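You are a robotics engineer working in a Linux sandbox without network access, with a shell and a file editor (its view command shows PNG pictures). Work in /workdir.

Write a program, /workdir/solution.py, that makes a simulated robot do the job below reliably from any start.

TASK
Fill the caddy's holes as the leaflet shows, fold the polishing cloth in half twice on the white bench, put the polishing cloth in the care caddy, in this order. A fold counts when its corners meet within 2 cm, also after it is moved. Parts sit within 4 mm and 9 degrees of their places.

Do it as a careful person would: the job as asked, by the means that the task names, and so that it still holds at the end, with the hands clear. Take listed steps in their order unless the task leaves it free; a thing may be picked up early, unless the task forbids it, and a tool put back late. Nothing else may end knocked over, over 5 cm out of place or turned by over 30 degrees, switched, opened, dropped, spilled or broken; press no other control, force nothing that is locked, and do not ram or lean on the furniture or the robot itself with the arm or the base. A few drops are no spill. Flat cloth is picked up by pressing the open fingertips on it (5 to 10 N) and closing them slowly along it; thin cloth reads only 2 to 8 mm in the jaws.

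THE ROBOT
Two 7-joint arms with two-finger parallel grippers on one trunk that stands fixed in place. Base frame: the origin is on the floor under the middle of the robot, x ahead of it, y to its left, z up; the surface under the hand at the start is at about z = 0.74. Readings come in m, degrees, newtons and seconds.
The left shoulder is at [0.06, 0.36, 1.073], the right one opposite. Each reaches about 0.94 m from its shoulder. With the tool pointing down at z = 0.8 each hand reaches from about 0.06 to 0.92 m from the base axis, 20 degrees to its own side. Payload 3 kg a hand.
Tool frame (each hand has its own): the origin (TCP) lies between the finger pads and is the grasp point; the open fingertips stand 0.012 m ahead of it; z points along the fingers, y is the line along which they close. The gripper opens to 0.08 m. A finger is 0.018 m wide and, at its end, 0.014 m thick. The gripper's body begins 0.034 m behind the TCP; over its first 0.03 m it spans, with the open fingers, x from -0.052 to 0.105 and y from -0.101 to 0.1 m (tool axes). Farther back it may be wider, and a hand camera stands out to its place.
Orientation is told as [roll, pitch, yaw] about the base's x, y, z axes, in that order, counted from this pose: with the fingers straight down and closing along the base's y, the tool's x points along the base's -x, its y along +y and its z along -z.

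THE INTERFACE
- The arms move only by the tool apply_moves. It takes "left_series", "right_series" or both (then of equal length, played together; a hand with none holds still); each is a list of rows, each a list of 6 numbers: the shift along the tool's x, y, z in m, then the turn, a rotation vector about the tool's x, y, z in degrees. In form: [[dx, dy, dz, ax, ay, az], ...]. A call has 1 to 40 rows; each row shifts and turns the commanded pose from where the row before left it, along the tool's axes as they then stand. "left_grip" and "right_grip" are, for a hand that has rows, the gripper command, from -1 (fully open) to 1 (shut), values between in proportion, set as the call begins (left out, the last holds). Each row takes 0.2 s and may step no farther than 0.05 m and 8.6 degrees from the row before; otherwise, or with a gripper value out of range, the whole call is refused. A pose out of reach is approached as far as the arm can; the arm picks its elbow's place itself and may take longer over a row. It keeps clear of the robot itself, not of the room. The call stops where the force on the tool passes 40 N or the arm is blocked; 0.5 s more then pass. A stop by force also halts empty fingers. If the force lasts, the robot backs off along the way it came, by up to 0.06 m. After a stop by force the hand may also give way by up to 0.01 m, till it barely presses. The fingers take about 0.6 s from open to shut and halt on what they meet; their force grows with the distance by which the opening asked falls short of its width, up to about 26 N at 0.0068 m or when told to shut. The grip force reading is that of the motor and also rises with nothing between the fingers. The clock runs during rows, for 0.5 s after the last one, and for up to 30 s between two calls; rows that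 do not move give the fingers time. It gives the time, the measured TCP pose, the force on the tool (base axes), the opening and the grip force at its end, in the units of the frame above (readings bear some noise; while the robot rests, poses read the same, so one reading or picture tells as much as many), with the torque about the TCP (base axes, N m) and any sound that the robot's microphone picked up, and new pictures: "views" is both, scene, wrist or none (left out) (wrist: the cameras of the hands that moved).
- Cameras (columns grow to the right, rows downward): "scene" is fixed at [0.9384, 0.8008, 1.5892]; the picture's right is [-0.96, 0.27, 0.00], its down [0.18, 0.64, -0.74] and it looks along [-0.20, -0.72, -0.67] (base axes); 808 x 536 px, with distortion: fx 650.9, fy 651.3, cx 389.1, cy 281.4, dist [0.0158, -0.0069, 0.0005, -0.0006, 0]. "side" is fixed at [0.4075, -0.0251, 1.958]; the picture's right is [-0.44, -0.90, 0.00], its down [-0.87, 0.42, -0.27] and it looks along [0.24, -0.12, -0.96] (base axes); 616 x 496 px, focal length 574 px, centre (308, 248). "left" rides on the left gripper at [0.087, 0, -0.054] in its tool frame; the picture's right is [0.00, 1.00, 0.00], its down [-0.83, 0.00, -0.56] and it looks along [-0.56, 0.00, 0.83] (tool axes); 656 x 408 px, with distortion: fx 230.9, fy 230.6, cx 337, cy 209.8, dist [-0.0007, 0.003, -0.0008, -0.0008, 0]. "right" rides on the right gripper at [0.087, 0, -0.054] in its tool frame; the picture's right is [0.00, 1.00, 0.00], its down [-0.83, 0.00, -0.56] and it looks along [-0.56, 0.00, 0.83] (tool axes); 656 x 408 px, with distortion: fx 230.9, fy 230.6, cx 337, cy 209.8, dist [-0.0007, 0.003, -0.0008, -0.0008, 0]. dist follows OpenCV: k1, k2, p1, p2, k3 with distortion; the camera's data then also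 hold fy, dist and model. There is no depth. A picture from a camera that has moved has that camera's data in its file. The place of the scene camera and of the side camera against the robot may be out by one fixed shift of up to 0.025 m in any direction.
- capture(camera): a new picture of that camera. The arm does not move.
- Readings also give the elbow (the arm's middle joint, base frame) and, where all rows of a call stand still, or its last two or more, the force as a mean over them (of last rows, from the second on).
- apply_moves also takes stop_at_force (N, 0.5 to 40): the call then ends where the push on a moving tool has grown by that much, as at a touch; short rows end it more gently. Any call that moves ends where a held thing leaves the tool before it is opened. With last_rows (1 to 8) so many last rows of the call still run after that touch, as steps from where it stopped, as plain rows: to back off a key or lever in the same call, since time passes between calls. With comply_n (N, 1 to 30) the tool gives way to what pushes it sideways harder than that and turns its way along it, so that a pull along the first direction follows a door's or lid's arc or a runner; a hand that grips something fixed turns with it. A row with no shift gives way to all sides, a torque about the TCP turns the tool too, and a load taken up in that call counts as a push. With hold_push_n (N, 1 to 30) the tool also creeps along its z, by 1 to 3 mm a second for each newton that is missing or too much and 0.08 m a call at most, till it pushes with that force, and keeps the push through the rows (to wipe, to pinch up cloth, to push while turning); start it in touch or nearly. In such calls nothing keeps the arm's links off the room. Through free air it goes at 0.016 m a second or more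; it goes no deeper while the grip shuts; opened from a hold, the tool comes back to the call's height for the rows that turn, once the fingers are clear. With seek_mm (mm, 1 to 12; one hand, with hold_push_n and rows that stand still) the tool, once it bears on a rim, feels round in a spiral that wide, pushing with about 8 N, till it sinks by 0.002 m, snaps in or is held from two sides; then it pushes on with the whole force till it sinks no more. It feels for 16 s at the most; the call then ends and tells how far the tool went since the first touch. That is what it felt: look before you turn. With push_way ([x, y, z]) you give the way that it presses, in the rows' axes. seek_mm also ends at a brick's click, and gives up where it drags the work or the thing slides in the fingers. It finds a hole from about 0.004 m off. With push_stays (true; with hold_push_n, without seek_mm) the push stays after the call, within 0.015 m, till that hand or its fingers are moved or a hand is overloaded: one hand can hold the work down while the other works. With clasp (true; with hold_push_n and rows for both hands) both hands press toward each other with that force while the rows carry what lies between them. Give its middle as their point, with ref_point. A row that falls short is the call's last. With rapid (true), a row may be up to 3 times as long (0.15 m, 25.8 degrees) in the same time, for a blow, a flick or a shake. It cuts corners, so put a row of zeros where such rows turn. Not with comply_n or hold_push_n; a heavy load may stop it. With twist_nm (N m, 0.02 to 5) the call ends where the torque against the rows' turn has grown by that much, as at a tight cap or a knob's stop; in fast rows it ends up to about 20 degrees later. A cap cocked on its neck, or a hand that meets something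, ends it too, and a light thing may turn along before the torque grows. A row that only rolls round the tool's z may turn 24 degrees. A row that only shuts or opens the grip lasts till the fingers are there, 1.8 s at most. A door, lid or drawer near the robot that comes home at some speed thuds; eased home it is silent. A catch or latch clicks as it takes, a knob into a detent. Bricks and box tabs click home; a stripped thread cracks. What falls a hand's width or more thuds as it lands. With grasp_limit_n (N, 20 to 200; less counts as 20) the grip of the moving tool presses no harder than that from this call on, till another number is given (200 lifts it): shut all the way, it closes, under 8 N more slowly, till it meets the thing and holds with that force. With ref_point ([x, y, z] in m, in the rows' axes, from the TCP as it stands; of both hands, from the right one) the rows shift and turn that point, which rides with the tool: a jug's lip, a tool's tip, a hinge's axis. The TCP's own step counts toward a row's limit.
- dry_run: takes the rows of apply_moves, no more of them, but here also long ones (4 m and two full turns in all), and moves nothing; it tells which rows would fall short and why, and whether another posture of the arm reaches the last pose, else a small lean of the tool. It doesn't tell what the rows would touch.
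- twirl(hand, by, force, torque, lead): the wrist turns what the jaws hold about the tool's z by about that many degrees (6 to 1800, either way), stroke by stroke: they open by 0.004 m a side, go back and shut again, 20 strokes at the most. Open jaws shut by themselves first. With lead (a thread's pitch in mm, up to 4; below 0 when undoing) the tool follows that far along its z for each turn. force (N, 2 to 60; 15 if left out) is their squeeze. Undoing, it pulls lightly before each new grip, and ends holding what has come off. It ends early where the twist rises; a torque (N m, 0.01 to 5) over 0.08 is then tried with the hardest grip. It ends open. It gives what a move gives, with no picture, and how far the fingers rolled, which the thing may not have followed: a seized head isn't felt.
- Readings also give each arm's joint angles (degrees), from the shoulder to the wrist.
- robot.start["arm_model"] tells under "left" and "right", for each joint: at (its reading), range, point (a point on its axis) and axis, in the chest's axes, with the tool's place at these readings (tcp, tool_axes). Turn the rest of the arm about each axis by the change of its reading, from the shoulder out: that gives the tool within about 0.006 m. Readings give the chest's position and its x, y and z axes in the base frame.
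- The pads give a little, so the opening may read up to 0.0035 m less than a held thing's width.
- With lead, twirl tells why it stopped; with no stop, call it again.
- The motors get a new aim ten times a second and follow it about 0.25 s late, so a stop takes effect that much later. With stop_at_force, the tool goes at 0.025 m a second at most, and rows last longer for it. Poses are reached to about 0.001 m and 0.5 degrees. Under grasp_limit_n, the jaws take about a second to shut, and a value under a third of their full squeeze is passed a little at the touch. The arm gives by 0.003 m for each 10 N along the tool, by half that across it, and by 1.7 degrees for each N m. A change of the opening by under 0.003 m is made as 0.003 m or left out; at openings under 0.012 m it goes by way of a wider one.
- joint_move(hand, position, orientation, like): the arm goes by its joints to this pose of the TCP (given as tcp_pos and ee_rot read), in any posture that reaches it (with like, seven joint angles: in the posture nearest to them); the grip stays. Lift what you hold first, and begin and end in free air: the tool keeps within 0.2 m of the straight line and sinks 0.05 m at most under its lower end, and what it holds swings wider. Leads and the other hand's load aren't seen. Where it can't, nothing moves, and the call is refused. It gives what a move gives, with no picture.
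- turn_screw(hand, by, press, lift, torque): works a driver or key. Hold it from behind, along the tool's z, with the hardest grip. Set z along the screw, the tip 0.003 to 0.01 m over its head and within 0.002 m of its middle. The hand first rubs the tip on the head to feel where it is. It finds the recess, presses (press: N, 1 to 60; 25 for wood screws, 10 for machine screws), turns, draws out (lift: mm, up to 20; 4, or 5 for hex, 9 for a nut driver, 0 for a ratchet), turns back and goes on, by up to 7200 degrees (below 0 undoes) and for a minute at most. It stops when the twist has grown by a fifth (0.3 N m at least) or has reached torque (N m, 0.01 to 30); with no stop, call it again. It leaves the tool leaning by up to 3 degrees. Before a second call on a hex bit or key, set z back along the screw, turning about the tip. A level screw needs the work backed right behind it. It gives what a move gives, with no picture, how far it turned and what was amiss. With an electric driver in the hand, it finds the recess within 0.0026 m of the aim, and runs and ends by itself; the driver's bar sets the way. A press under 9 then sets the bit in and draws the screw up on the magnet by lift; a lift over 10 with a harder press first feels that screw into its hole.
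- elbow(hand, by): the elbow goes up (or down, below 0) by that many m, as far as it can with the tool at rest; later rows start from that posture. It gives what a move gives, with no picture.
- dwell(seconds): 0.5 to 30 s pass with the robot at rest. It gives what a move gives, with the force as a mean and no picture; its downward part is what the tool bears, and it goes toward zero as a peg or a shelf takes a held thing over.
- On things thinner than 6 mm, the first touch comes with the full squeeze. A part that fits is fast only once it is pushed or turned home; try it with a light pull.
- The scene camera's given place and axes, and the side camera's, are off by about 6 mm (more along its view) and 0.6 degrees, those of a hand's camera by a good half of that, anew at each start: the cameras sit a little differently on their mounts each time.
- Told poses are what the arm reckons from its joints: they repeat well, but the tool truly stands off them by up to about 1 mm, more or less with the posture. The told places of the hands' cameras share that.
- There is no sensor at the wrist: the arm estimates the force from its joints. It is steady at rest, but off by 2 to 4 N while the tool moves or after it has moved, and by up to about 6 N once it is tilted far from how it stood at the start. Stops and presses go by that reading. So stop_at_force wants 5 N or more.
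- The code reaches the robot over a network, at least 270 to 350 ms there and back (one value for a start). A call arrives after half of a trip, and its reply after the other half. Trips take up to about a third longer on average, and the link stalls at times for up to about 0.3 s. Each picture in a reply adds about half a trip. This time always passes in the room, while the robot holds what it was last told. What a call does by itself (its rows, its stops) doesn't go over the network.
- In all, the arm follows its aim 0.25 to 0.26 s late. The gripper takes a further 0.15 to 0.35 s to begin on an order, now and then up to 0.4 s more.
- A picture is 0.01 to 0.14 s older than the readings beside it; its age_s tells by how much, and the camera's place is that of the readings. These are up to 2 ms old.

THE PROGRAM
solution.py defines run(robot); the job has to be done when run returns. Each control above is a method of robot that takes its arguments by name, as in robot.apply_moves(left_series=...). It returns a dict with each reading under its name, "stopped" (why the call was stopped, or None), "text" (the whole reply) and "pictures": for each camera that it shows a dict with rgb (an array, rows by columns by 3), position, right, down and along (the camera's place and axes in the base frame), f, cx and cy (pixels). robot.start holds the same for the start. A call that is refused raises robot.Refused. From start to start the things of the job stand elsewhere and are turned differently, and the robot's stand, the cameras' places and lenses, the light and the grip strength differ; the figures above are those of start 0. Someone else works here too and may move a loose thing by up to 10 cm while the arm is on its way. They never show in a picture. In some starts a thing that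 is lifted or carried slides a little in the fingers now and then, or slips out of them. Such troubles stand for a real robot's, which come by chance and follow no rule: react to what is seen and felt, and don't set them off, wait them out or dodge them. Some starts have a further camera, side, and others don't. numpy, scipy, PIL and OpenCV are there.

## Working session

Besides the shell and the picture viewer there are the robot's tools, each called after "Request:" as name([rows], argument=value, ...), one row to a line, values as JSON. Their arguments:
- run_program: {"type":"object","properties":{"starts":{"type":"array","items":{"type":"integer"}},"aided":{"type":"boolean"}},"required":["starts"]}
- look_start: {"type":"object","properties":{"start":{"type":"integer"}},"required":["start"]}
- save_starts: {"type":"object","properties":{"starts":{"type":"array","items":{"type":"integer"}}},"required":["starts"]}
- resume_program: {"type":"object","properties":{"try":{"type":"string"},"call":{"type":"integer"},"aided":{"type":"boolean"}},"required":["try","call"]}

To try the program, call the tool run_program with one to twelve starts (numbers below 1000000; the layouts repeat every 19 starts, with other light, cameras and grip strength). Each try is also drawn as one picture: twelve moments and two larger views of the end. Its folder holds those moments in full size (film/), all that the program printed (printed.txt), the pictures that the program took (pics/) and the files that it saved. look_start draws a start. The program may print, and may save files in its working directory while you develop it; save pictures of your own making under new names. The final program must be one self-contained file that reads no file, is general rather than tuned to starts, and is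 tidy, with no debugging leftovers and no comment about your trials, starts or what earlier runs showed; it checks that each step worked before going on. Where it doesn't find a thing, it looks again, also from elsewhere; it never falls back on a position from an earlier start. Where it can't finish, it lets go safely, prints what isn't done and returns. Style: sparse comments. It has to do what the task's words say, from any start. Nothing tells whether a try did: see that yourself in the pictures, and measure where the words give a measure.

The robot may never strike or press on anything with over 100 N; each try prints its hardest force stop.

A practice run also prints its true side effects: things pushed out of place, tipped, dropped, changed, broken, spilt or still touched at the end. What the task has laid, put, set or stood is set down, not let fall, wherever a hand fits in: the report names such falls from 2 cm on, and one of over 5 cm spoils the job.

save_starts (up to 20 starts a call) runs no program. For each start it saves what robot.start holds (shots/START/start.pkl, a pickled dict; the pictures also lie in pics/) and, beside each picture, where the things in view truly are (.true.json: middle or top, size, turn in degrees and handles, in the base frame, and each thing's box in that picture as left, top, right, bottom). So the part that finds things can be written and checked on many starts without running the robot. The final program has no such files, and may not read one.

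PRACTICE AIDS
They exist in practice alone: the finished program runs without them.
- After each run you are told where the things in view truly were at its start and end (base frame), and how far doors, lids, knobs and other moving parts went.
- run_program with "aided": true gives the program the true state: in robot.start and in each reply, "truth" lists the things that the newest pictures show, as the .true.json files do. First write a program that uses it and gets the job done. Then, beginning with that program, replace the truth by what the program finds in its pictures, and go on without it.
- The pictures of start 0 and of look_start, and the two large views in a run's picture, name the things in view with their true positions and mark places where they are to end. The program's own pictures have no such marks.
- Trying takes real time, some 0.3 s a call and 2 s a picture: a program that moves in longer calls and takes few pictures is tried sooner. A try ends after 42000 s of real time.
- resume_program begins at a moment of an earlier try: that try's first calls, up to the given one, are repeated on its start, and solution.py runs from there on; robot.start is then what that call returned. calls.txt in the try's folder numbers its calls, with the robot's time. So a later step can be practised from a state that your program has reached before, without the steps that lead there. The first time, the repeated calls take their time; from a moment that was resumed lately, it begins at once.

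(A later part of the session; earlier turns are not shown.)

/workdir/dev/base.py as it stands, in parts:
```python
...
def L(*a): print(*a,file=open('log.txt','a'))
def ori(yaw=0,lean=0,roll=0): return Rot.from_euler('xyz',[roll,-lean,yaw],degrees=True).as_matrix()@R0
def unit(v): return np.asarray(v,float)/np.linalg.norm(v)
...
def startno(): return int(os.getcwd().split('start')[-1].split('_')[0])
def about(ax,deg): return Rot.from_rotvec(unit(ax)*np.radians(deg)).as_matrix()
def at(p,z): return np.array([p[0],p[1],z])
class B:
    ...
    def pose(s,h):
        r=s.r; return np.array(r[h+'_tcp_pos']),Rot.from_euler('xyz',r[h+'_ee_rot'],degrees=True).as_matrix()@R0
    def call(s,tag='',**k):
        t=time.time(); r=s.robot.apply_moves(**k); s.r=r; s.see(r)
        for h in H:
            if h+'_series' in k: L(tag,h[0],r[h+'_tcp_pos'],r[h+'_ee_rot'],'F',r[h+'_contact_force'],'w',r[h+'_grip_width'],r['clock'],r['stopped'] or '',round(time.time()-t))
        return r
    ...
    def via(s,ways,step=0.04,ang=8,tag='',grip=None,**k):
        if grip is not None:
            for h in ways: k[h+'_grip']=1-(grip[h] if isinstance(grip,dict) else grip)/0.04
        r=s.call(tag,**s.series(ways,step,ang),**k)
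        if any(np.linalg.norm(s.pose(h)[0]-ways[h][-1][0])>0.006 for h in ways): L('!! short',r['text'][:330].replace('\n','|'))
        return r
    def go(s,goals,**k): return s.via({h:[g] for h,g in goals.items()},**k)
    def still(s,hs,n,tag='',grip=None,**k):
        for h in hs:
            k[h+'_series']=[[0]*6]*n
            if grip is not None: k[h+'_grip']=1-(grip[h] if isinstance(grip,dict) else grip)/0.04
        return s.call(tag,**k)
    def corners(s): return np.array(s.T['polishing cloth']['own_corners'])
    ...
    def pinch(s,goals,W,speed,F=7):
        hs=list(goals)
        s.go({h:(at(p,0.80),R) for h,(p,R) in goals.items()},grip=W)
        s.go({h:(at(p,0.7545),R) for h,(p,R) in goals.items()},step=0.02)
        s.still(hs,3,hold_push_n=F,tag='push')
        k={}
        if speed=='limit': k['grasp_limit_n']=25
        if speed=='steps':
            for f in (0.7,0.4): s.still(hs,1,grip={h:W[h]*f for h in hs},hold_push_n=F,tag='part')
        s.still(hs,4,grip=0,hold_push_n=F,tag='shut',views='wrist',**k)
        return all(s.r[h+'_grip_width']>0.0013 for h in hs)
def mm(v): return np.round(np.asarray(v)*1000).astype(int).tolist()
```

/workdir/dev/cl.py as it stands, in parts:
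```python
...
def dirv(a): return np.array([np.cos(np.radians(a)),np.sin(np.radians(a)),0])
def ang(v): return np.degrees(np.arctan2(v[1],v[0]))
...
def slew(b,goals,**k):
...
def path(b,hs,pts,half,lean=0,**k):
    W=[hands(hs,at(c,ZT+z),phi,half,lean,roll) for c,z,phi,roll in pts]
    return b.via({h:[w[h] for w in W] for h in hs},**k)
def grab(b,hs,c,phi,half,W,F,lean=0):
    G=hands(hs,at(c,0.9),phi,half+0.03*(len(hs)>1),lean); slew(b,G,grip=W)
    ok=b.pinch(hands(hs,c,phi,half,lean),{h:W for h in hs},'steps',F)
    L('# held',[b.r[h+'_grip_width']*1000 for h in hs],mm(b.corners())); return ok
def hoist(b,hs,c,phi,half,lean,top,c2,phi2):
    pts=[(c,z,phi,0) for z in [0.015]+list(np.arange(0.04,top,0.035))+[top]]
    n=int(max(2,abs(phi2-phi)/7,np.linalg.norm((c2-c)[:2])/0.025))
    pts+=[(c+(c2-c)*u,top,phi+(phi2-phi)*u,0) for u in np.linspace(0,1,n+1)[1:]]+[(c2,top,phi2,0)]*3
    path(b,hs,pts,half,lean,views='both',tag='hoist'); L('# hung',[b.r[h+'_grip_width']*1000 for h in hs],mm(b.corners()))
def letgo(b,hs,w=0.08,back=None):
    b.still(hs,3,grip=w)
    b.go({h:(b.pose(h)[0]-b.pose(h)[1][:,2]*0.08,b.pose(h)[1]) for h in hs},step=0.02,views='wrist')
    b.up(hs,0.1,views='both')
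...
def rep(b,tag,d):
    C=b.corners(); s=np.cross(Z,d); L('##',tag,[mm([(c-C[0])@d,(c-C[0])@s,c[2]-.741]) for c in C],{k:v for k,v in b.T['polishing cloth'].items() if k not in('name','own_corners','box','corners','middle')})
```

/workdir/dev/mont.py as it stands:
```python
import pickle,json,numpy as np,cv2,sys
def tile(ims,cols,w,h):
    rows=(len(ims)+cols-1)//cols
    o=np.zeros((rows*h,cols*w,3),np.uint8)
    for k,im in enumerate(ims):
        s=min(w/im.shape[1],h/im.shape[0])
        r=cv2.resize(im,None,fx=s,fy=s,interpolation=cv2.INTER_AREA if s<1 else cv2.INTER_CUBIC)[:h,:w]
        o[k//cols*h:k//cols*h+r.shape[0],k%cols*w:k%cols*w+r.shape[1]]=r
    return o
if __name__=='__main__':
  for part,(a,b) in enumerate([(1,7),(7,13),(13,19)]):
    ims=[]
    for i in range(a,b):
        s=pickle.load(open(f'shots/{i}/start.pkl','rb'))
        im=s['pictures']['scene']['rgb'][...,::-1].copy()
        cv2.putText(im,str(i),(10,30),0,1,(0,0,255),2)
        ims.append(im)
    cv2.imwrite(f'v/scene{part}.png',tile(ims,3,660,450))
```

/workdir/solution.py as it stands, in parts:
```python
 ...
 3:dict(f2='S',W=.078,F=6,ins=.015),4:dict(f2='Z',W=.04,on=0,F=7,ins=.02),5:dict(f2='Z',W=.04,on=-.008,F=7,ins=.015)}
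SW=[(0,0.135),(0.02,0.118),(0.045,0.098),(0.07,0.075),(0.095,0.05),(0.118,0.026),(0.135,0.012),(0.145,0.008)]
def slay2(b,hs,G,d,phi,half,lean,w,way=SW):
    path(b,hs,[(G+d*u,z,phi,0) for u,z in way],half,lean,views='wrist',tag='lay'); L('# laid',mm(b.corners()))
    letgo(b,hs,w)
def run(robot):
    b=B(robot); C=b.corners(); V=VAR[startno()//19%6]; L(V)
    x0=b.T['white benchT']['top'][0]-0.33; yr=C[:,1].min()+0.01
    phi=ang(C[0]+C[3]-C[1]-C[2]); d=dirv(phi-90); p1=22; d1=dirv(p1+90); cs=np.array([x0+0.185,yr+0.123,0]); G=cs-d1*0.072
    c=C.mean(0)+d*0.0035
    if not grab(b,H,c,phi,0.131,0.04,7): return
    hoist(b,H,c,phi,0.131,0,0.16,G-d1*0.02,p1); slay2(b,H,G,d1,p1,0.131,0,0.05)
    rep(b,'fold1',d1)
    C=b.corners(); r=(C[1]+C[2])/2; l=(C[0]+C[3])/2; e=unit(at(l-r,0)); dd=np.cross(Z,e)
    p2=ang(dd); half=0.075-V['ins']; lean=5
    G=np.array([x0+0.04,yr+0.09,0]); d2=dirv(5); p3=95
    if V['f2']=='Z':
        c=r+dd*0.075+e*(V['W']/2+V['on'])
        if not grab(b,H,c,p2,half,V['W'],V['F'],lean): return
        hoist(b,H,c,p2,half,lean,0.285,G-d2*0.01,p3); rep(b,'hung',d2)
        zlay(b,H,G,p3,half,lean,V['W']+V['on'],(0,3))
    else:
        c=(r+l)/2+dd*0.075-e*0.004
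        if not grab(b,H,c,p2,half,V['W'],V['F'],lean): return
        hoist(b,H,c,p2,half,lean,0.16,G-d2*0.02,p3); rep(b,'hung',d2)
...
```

```bash
cd /workdir; cat > dev/rep.sh <<'EOF'
for d in $(ls -d runs/$1_start* | sort -t t -k3 -n); do echo "== ${d#*start} $(head -1 $d/log.txt)"; grep -E "^## (fold|moved)|^# held|^# bottom|^!!" $d/log.txt | sed -e 's/^# held \(\[[^]]*\]\).*/held \1/' -e "s/'centre': \[[^]]*\], //" | cut -c1-${2:-200}; done
EOF
sh dev/rep.sh 010
```

```text
== 1 {'f2': 'S', 'W': 0.04, 'F': 7, 'ins': 0.02}
held [2.0, 2.0]
## fold1 [[0, 0, 0], [-5, 304, 0], [-6, 310, 1], [-2, 9, 1]] {'top_z': 0.755, 'lies_open': 0.54}
held [2.3, 2.0]
## fold2 [[0, 0, 0], [-102, 35, 0], [-68, -108, 0], [-50, -108, 0]] {'top_z': 0.768, 'lies_open': 0.33}
held [3.5]
!! short clock: 78.2|left_tcp_pos: [0.4998, 0.5493, 1.0013]|left_ee_rot: [-0.1, 0.2, -45.0]|left_contact_force: [-0.2, -0.5, -0.2]|left_moment: [0.16, -0.08, 0.03]|left_grip_width: 0.0495|left_grip_fo
!! short clock: 79.6|left_tcp_pos: [0.5, 0.5491, 1.0013]|left_ee_rot: [-0.1, 0.2, -45.0]|left_contact_force: [-0.2, -0.3, -0.2]|left_moment: [0.16, -0.09, 0.03]|left_grip_width: 0.0495|left_grip_force
!! short clock: 83.2|left_tcp_pos: [0.5, 0.5491, 1.0013]|left_ee_rot: [-0.1, 0.2, -45.0]|left_contact_force: [0.7, -0.8, -0.3]|left_moment: [0.26, 0.07, 0.04]|left_grip_width: 0.0495|left_grip_force: 
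!! short clock: 84.6|left_tcp_pos: [0.5, 0.5491, 1.0013]|left_ee_rot: [-0.1, 0.2, -45.0]|left_contact_force: [0.8, -0.6, -1.2]|left_moment: [0.21, 0.07, 0.04]|left_grip_width: 0.0495|left_grip_force: 
## moved [[0, 0, 15], [-81, 17, 0], [-34, -79, 0], [-36, 15, 7]] {'top_z': 0.781, 'lies_open': 0.26}
== 6 {'f2': 'S', 'W': 0.04, 'F': 7, 'ins': 0.02}
held [1.9, 1.9]
## fold1 [[0, 0, 0], [-4, 303, 0], [-8, 308, 1], [-1, 7, 1]] {'top_z': 0.755, 'lies_open': 0.54}
held [4.7, 2.1]
## fold2 [[0, 0, 0], [-93, 20, 0], [-57, -114, 1], [-49, -112, 0]] {'top_z': 0.774, 'lies_open': 0.33}
held [8.3]
## moved [[0, 0, 0], [-54, 24, 0], [-41, -21, 0], [-19, 29, -1]] {'top_z': 0.779, 'lies_open': 0.27}
== 20 {'f2': 'S', 'W': 0.06, 'F': 7, 'ins': 0.02}
held [2.2, 2.2]
## fold1 [[0, 0, 0], [-2, 303, 0], [-4, 309, 1], [-1, 8, 1]] {'top_z': 0.755, 'lies_open': 0.54}
held [6.4, 10.9]
!! short clock: 64.9|left_tcp_pos: [0.5478, 0.2145, 0.8404]|left_ee_rot: [-0.3, -4.9, -85.0]|left_contact_force: [-1.3, -1.2, -2.2]|left_moment: [-0.1, -0.16, -0.15]|left_grip_width: 0.0499|left_grip_
## fold2 [[0, 0, 0], [1, -20, 2], [9, -67, 0], [14, -33, 1]] {'top_z': 0.776, 'lies_open': 0.3}
held [3.2]
!! short clock: 89.4|left_tcp_pos: [0.5001, 0.5496, 0.9998]|left_ee_rot: [0.1, -0.2, -45.4]|left_contact_force: [-3.2, -1.3, -0.9]|left_moment: [0.02, -0.36, -0.04]|left_grip_width: 0.0499|left_grip_f
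!! short clock: 90.7|left_tcp_pos: [0.5001, 0.5496, 0.9998]|left_ee_rot: [0.1, -0.2, -45.4]|left_contact_force: [-3.4, -1.2, -0.8]|left_moment: [0.01, -0.39, -0.04]|left_grip_width: 0.0499|left_grip_f
!! short clock: 94.4|left_tcp_pos: [0.5001, 0.5496, 0.9998]|left_ee_rot: [0.1, -0.2, -45.4]|left_contact_force: [-3.3, -1.2, -0.9]|left_moment: [0.0, -0.38, -0.06]|left_grip_width: 0.0499|left_grip_fo
!! short clock: 95.6|left_tcp_pos: [0.5, 0.5496, 0.9999]|left_ee_rot: [0.1, -0.2, -45.4]|left_contact_force: [-3.8, -1.5, -1.5]|left_moment: [0.08, -0.4, -0.07]|left_grip_width: 0.0499|left_grip_force
## moved [[0, 0, 0], [-7, 111, 3], [40, 109, 8], [59, -4, 1]] {'top_z': 0.784, 'lies_open': 0.25}
== 25 {'f2': 'S', 'W': 0.06, 'F': 7, 'ins': 0.02}
held [1.9, 1.9]
## fold1 [[0, 0, 0], [0, 303, 0], [-6, 309, 1], [-1, 7, 1]] {'top_z': 0.755, 'lies_open': 0.54}
held [2.7, 10.0]
## fold2 [[0, 0, 0], [-22, 1, 0], [22, -73, 0], [16, -38, 0]] {'top_z': 0.767, 'lies_open': 0.33}
held [3.5]
## moved [[0, 0, 0], [44, 43, 1], [22, 24, 2], [3, -6, 0]] {'top_z': 0.772, 'lies_open': 0.27}
== 39 {'f2': 'S', 'W': 0.05, 'F': 12, 'ins': 0.012}
held [1.8, 1.8]
## fold1 [[0, 0, 0], [-3, 303, 0], [-4, 309, 1], [0, 8, 1]] {'top_z': 0.755, 'lies_open': 0.53}
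held [2.4, 2.7]
## fold2 [[0, 0, 0], [26, -6, 1], [23, -18, 0], [22, -10, 0]] {'top_z': 0.765, 'lies_open': 0.28}
held [2.4]
!! short clock: 83.3|left_tcp_pos: [0.5023, 0.5495, 0.9999]|left_ee_rot: [-0.2, 0.1, -45.2]|left_contact_force: [-2.3, 1.0, -0.4]|left_moment: [-0.09, -0.28, 0.18]|left_grip_width: 0.0504|left_grip_fo
## moved [[0, 0, 0], [-89, -50, 0], [-90, -61, 0], [23, 7, 0]] {'top_z': 0.767, 'lies_open': 0.35}
== 44 {'f2': 'S', 'W': 0.05, 'F': 12, 'ins': 0.012}
held [1.9, 1.9]
## fold1 [[0, 0, 0], [-3, 303, 0], [-5, 311, 1], [-1, 9, 1]] {'top_z': 0.755, 'lies_open': 0.54}
held [4.3, 2.6]
!! short clock: 54.8|left_tcp_pos: [0.4441, 0.102, 0.9083]|left_ee_rot: [-0.3, -4.6, -84.6]|left_contact_force: [-0.3, -1.4, -0.5]|left_mean force: [-0.26, -1.25, 0.08]|left_moment: [0.12, -0.1, 0.03]
## fold2 [[0, 0, 0], [17, -9, 0], [10, -13, 0], [34, -23, 0]] {'top_z': 0.766, 'lies_open': 0.29}
held [2.9]
## moved [[0, 0, 0], [9, -4, 1], [-8, 1, 3], [30, -24, 0]] {'top_z': 0.768, 'lies_open': 0.27}
== 58 {'f2': 'S', 'W': 0.078, 'F': 6, 'ins': 0.015}
held [2.4, 1.9]
## fold1 [[0, 0, 0], [-2, 303, 0], [-5, 308, 1], [2, 7, 1]] {'top_z': 0.755, 'lies_open': 0.54}
held [3.6, 3.8]
## fold2 [[0, 0, 0], [5, -3, 0], [3, -15, 0], [20, -5, 0]] {'top_z': 0.765, 'lies_open': 0.28}
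held [2.9]
## moved [[0, 0, 0], [-108, -24, 0], [-121, -63, 0], [18, 4, 0]] {'top_z': 0.78, 'lies_open': 0.33}
== 63 {'f2': 'S', 'W': 0.078, 'F': 6, 'ins': 0.015}
held [2.1, 2.1]
## fold1 [[0, 0, 0], [-5, 303, 0], [-8, 309, 1], [-1, 8, 1]] {'top_z': 0.755, 'lies_open': 0.54}
held [8.6, 2.6]
## fold2 [[0, 0, 0], [5, -31, 0], [1, -40, 0], [26, -30, 0]] {'top_z': 0.778, 'lies_open': 0.28}
held [3.1]
## moved [[0, 0, 0], [-3, -19, 0], [-17, -25, 0], [20, -29, 2]] {'top_z': 0.765, 'lies_open': 0.29}
== 77 {'f2': 'Z', 'W': 0.04, 'on': 0, 'F': 7, 'ins': 0.02}
held [2.1, 1.8]
## fold1 [[0, 0, 0], [6, 303, 0], [-3, 307, 0], [-1, 7, 1]] {'top_z': 0.757, 'lies_open': 0.53}
held [8.1, 1.8]
# bottom at [-21, 6]
## fold2 [[0, 0, 0], [125, -78, 5], [11, -140, 0], [28, -124, 0]] {'top_z': 0.774, 'lies_open': 0.36}
held [4.4]
!! short clock: 88.0|left_tcp_pos: [0.5015, 0.5492, 0.9993]|left_ee_rot: [-0.3, -0.1, -45.3]|left_contact_force: [0.2, 0.5, 0.8]|left_moment: [0.11, -0.18, 0.13]|left_grip_width: 0.08|left_grip_force:
!! short clock: 89.8|left_tcp_pos: [0.5016, 0.5491, 0.9993]|left_ee_rot: [-0.3, -0.1, -45.3]|left_contact_force: [0.2, 0.6, 0.6]|left_moment: [0.11, -0.18, 0.12]|left_grip_width: 0.08|left_grip_force:
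!! short clock: 93.2|left_tcp_pos: [0.5017, 0.549, 0.9993]|left_ee_rot: [-0.3, -0.1, -45.3]|left_contact_force: [0.2, 0.4, 0.8]|left_moment: [0.05, -0.16, 0.09]|left_grip_width: 0.08|left_grip_force: 
!! short clock: 94.6|left_tcp_pos: [0.5017, 0.549, 0.9993]|left_ee_rot: [-0.3, -0.1, -45.3]|left_contact_force: [0.0, 0.8, 1.1]|left_moment: [0.03, -0.14, 0.06]|left_grip_width: 0.08|left_grip_force: 
## moved [[0, 0, 0], [51, 5, 1], [-24, 7, 0], [85, -92, 0]] {'top_z': 0.791, 'lies_open': 0.28}
== 82 {'f2': 'Z', 'W': 0.04, 'on': 0, 'F': 7, 'ins': 0.02}
held [2.1, 2.0]
## fold1 [[0, 0, 0], [0, 303, 0], [-3, 308, 1], [0, 8, 1]] {'top_z': 0.755, 'lies_open': 0.54}
held [2.0, 1.7]
# bottom at [-5, 6]
## fold2 [[0, 0, 0], [114, 0, 3], [30, -104, 0], [24, -91, 0]] {'top_z': 0.777, 'lies_open': 0.33}
held [2.0]
## moved [[0, 0, 0], [137, -18, 2], [92, -63, 2], [48, -112, 1]] {'top_z': 0.782, 'lies_open': 0.31}
== 96 {'f2': 'Z', 'W': 0.04, 'on': -0.008, 'F': 7, 'ins': 0.015}
held [1.8, 1.8]
## fold1 [[0, 0, 0], [-3, 303, 0], [-4, 309, 1], [-1, 8, 1]] {'top_z': 0.755, 'lies_open': 0.54}
held [2.1, 1.8]
# bottom at [18, 5]
## fold2 [[0, 0, 0], [96, 19, 1], [23, -73, 1], [13, -71, 0]] {'top_z': 0.785, 'lies_open': 0.31}
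held [0.0]
== 101 {'f2': 'Z', 'W': 0.04, 'on': -0.008, 'F': 7, 'ins': 0.015}
held [1.9, 2.1]
## fold1 [[0, 0, 0], [-3, 303, 0], [-7, 309, 1], [-2, 7, 1]] {'top_z': 0.755, 'lies_open': 0.54}
held [1.9, 2.1]
# bottom at [23, -8]
## fold2 [[0, 0, 0], [133, -48, 6], [5, -98, 1], [-14, -97, 0]] {'top_z': 0.787, 'lies_open': 0.32}
held [3.6]
## moved [[0, 0, 0], [84, -50, 0], [-53, -71, 1], [3, -108, 0]] {'top_z': 0.787, 'lies_open': 0.33}
```

```bash
cd /workdir && for s in 58 39 1 82; do grep -E "^# (held|hung|laid)" runs/010_start$s/log.txt | cut -c1-140| sed -n 4,6p;  grep -E "^# (laid)" runs/010_start$s/log.txt | head -1; done; python3 - <<'EOF'
import glob,cv2,sys
sys.path.insert(0,'dev')
from mont import tile
ims=[]
for s in (58,39,1,82):
    for c,ii in (('right',(6,7,-6)),('left',(6,7))):
        fs=sorted(glob.glob(f'runs/010_start{s}/pics/*_{c}.png'))
        for f in [fs[i] for i in ii]:
            im=cv2.imread(f)[40:400,120:560]; cv2.putText(im,f'{s} '+f[-13:-4],(5,25),0,0.8,(0,255,255),2); ims.append(im)
cv2.imwrite('v/a.png',tile(ims,5,310,254))
EOF
```

```text
# held [3.6, 3.8] [[701, 187, 741], [481, 81, 741], [482, 71, 741], [692, 174, 742]]
# hung [3.6, 2.6] [[407, 80, 762], [405, 77, 777], [396, 66, 778], [418, 71, 779]]
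# laid [[429, 77, 741], [436, 75, 741], [435, 64, 741], [450, 71, 741]]
# laid [[732, 179, 741], [452, 64, 741], [448, 59, 742], [725, 178, 742]]
# held [2.4, 2.7] [[719, 190, 741], [475, 82, 741], [472, 74, 742], [704, 178, 741]]
# hung [2.4, 2.7] [[392, 77, 745], [397, 74, 777], [388, 61, 776], [412, 67, 762]]
# laid [[423, 85, 741], [449, 80, 742], [447, 68, 742], [445, 75, 741]]
# laid [[731, 180, 741], [452, 64, 741], [447, 59, 742], [724, 177, 742]]
# held [2.3, 2.0] [[722, 195, 741], [457, 75, 741], [466, 68, 741], [705, 182, 742]]
# hung [2.0, 2.0] [[466, 187, 741], [361, 175, 741], [397, 84, 761], [407, 73, 763]]
# laid [[487, 185, 741], [385, 211, 741], [435, 77, 741], [448, 73, 741]]
# laid [[731, 182, 741], [452, 65, 741], [446, 60, 742], [723, 178, 742]]
# held [2.0, 1.7] [[765, 93, 741], [508, -30, 740], [518, -28, 741], [756, 80, 742]]
# hung [2.0, 1.5] [[467, 67, 741], [423, 81, 878], [466, -34, 1022], [481, -9, 753]]
# laid [[462, 78, 741], [566, 87, 743], [535, -29, 795], [481, -11, 743]]
# laid [[781, 77, 741], [501, -36, 741], [496, -41, 742], [774, 74, 742]]
```

View /workdir/v/a.png

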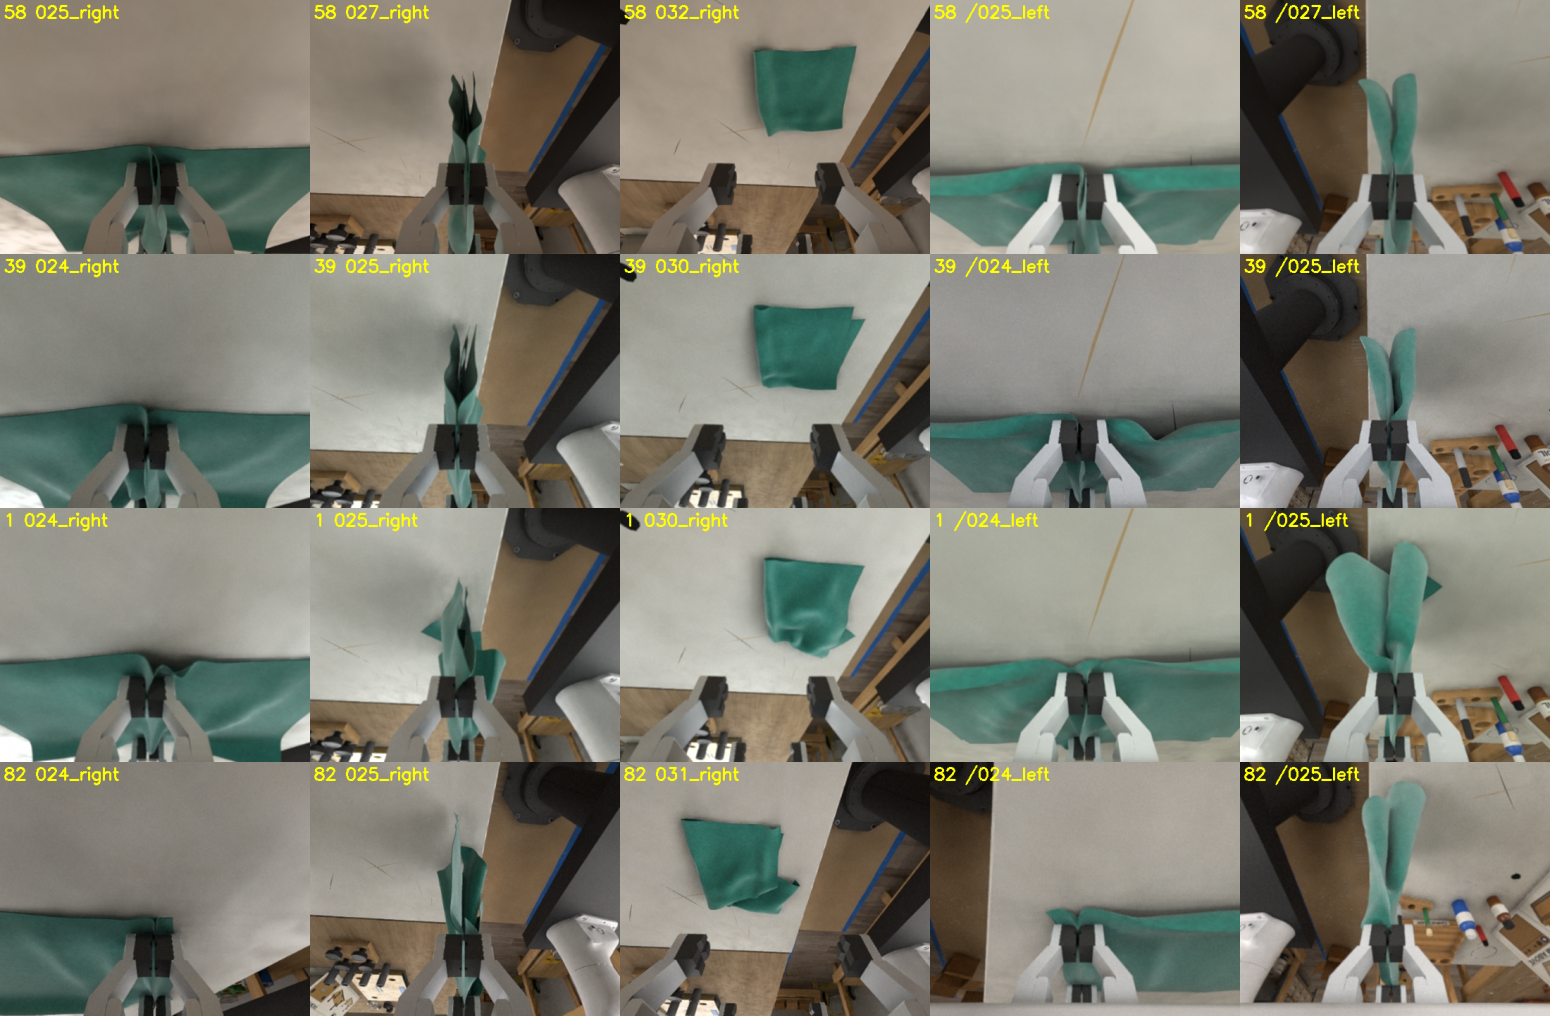

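```bash
cd /workdir && for s in 20 25 63 44; do echo $s; grep -E "^# (laid)" runs/010_start$s/log.txt | head -1; grep -E "^# (held|hung|laid)" runs/010_start$s/log.txt | cut -c1-140| sed -n 4,6p;   done;  grep -E "^(push|part|shut)" runs/010_start63/log.txt | sed -n 9,16p | cut -c1-120; python3 - <<'EOF'
import glob,cv2,sys
sys.path.insert(0,'dev')
from mont import tile
ims=[]
for s in (20,25,63,44):
    for c,ii in (('right',(6,7)),('left',(6,7))):
        fs=sorted(glob.glob(f'runs/010_start{s}/pics/*_{c}.png'))
        for f in [fs[i] for i in ii]:
            im=cv2.imread(f); im=im[220:400,230:450] if f==fs[6] else im[100:400,150:517]; cv2.putText(im,f'{s} '+f[-13:-4],(5,15),0,0.5,(0,255,255),1); ims.append(im)
cv2.imwrite('v/a.png',tile(ims,4,340,278))
EOF
```

```text
20
# laid [[732, 180, 741], [451, 65, 741], [446, 60, 742], [724, 176, 742]]
# held [6.4, 10.9] [[709, 174, 741], [472, 83, 741], [469, 77, 742], [698, 177, 743]]
# hung [2.9, 10.9] [[409, 130, 741], [383, 115, 757], [391, 76, 775], [422, 103, 761]]
# laid [[414, 149, 741], [415, 132, 745], [433, 90, 741], [428, 119, 743]]
25
# laid [[781, 79, 741], [501, -35, 741], [497, -42, 742], [775, 77, 742]]
# held [2.7, 10.0] [[759, 83, 741], [527, -26, 741], [524, -34, 742], [752, 73, 741]]
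# hung [2.4, 9.700000000000001] [[472, 31, 741], [456, 28, 741], [433, -52, 780], [473, -13, 764]]
# laid [[465, 32, 741], [445, 33, 741], [488, -40, 741], [479, -5, 742]]
63
# laid [[782, 82, 741], [504, -37, 741], [499, -42, 742], [776, 78, 742]]
# held [8.6, 2.6] [[755, 82, 741], [530, -19, 741], [528, -27, 742], [747, 69, 741]]
# hung [8.3, 2.6] [[462, -1, 759], [442, -28, 783], [438, -32, 778], [467, -25, 778]]
# laid [[474, 9, 741], [482, -21, 741], [479, -31, 741], [503, -19, 741]]
44
# laid [[782, 80, 741], [503, -37, 741], [498, -42, 742], [775, 76, 742]]
# held [4.3, 2.6] [[771, 89, 741], [521, -26, 741], [519, -33, 742], [759, 72, 742]]
# hung [3.6, 2.4] [[446, -23, 743], [444, -35, 773], [419, -46, 771], [464, -37, 764]]
# laid [[470, -24, 741], [488, -31, 741], [480, -36, 741], [506, -44, 741]]
push l [0.5844, 0.1435, 0.754] [0.0, -4.9, -66.8] F [-2.2, 2.2, 5.3] w 0.0783 36.2  18
push r [0.6314, 0.0337, 0.7538] [0.1, -5.1, 113.3] F [-2.1, -0.3, 7.9] w 0.0777 36.2  18
part l [0.5849, 0.1424, 0.7541] [-0.1, -5.2, -66.8] F [-1.4, 1.1, 5.3] w 0.0533 38.0  23
part r [0.6313, 0.034, 0.7538] [0.0, -5.0, 113.2] F [-1.4, 1.6, 7.0] w 0.0541 38.0  23
part l [0.5846, 0.1422, 0.7541] [0.0, -5.3, -66.7] F [-1.8, 1.1, 5.4] w 0.0312 39.9  24
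part r [0.6315, 0.0341, 0.7538] [0.0, -5.1, 113.1] F [0.1, 1.9, 6.2] w 0.0307 39.9  24
shut l [0.5848, 0.142, 0.7541] [0.2, -5.4, -66.7] F [-1.6, 0.0, 5.5] w 0.0086 42.3  39
shut r [0.6314, 0.0341, 0.7538] [0.1, -5.4, 113.0] F [-0.1, 1.9, 6.6] w 0.0026 42.3  39
```

View /workdir/v/a.png

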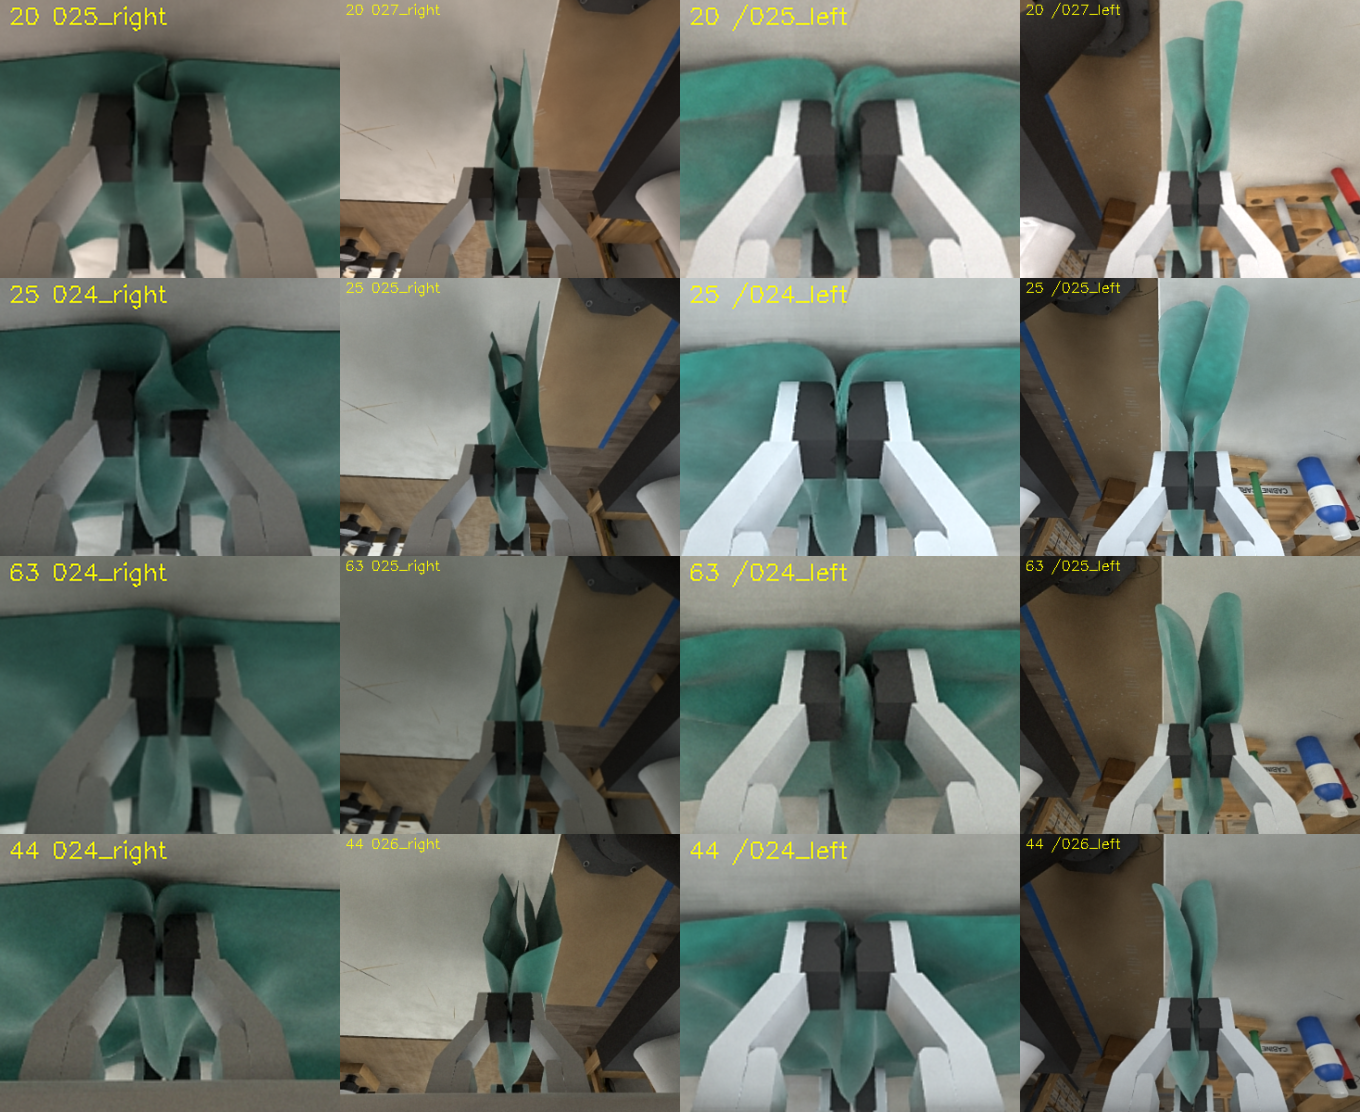

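```bash
cd /workdir
python3 - <<'EOF'
s=open('dev/base.py').read()
s=s.replace("L('!! short',r['text'][:330].replace('\\n','|'))","L('!! short',tag,r['stopped'],r['text'][-200:].replace('\\n','|'))")
s=s.replace("""        if speed=='steps':
            for f in (0.7,0.4): s.still(hs,1,grip={h:W[h]*f for h in hs},hold_push_n=F,tag='part')""","""        if speed=='steps': speed=3
        if isinstance(speed,int):
            for f in np.linspace(1,0.1,speed+1)[1:-1]: s.still(hs,1,grip={h:W[h]*f for h in hs},hold_push_n=F,tag='part')""")
open('dev/base.py','w').write(s)
s=open('dev/cl.py').read()
s=s.replace("def grab(b,hs,c,phi,half,W,F,lean=0):","def grab(b,hs,c,phi,half,W,F,lean=0,sp=3):").replace("'steps',F)","sp,F)")
s+='''
SW=[(0,0.135),(0.02,0.118),(0.045,0.098),(0.07,0.075),(0.095,0.05),(0.118,0.026),(0.135,0.012),(0.145,0.008)]
def slay2(b,hs,G,d,phi,half,lean,w,n=0.131,low=0.008):
    way=[(u*n/0.131,max(low,z*n/0.131)) for u,z in SW]
    path(b,hs,[(G+d*u,z,phi,0) for u,z in way],half,lean,views='wrist',tag='lay'); L('# laid',mm(b.corners()))
    letgo(b,hs,w)
def fold1(b,bias=0.0035):
    C=b.corners(); x0=b.T['white benchT']['top'][0]-0.33; yr=C[:,1].min()+0.01
    d=unit(at(C[3]+C[2]-C[0]-C[1],0)); phi=ang(d)+90; p1=22; d1=dirv(p1+90); cs=np.array([x0+0.185,yr+0.123,0]); G=cs-d1*0.072
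    c=C.mean(0)+d*bias
    if not grab(b,H,c,phi,0.131,0.04,7): return
    hoist(b,H,c,phi,0.131,0,0.16,G-d1*0.02,p1); slay2(b,H,G,d1,p1,0.131,0,0.05)
    rep(b,'fold1',d1); return x0,yr
def scoop(b,h,edge,o,W,out,tilt,F,n=4):
    ph=ang(o)-90; ph+=360*(ph<-90); s=np.cross(Z,o)
    R=about(s,tilt)@ori(ph); c=edge+o*(out-W/2)
    slew(b,{h:(at(c,0.9),R)},grip=W); b.go({h:(at(c,0.80),R)}); b.go({h:(at(c,0.7575),R)},step=0.02)
    b.still([h],3,hold_push_n=F,tag='push')
    for k in range(n):
        w=W*(1-(k+1)/n); st=list(R.T@(-o*W/2/n/2))+[0,0,0]
        b.call('scoop',**{h+'_series':[st,st]+[[0]*6]*(3 if k==n-1 else 0),h+'_grip':1-w/0.04},hold_push_n=F,views='wrist' if k in(1,n-1) else 'none')
    L('# held',[b.r[h+'_grip_width']*1000],mm(b.corners())); return ph
'''
open('dev/cl.py','w').write(s)
EOF
cat > dev/e9.py <<'EOF'
VAR={0:dict(F=6,io=.015,sp=3),1:dict(F=6,io=.015,sp=8),2:dict(F=10,io=.015,sp=3),3:dict(F=4,io=.015,sp=3),4:dict(F=6,io=.023,sp='limit'),5:dict(F=10,io=.02,sp=8)}
def run(robot):
    b=B(robot); k=startno()//19%6; V=VAR[k]; L(V)
    x0,yr=fold1(b)
    C=b.corners(); r=(C[1]+C[2])/2; l=(C[0]+C[3])/2; e=unit(at(l-r,0)); dd=np.cross(Z,e)
    p2=ang(dd); half=(0.151-V['io']-0.03)/2
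    G=np.array([x0+0.05,yr+0.09,0]); d2=dirv(5); p3=95
    c=(r+l)/2+dd*(V['io']+half)-e*0.004
    if not grab(b,H,c,p2,half,0.079,V['F'],0,V['sp']): return
    hoist(b,H,c,p2,half,0,0.155,G-d2*0.02,p3); rep(b,'hung',d2)
    slay2(b,H,G,d2,p3,half,0,0.05,0.112); rep(b,'fold2',d2)
    b.go({'left':(np.array([0.5,0.55,1.0]),ori(-45))})
    C=b.corners(); s2=np.cross(Z,d2); K=d2*min(C@d2)+s2*min(C@s2)
    T=(k+(startno()%19==6)*2)%4; L('## moved with',T)
    o,edge,tilt=[(-d2,K+s2*0.04,4),(-s2,K+d2*0.04,4),(-d2,K+s2*0.07,4),(-d2,K+s2*0.04,10)][T]
    ph=scoop(b,'right',edge,o,0.06,0.008,tilt,8); c=b.pose('right')[0]; n=0.105
    hoist(b,['right'],c,ph,0,0,n+0.06,c-o*(n+0.01),ph); rep(b,'hung',d2)
    slay2(b,['right'],c-o*(n-0.01),o,ph,0,0,0.08,n); rep(b,'moved',d2)
EOF
cat dev/base.py dev/cl.py dev/e9.py > solution.py; python3 -c "
import solution as S,numpy as np
o=S.dirv(185); R=S.about(np.cross(S.Z,o),4)@S.ori(95); y=R[:,1]*np.sign(R[:,1]@o); print('outer finger dz',y[2])"
```

```text
outer finger dz -0.06975647374412532
```

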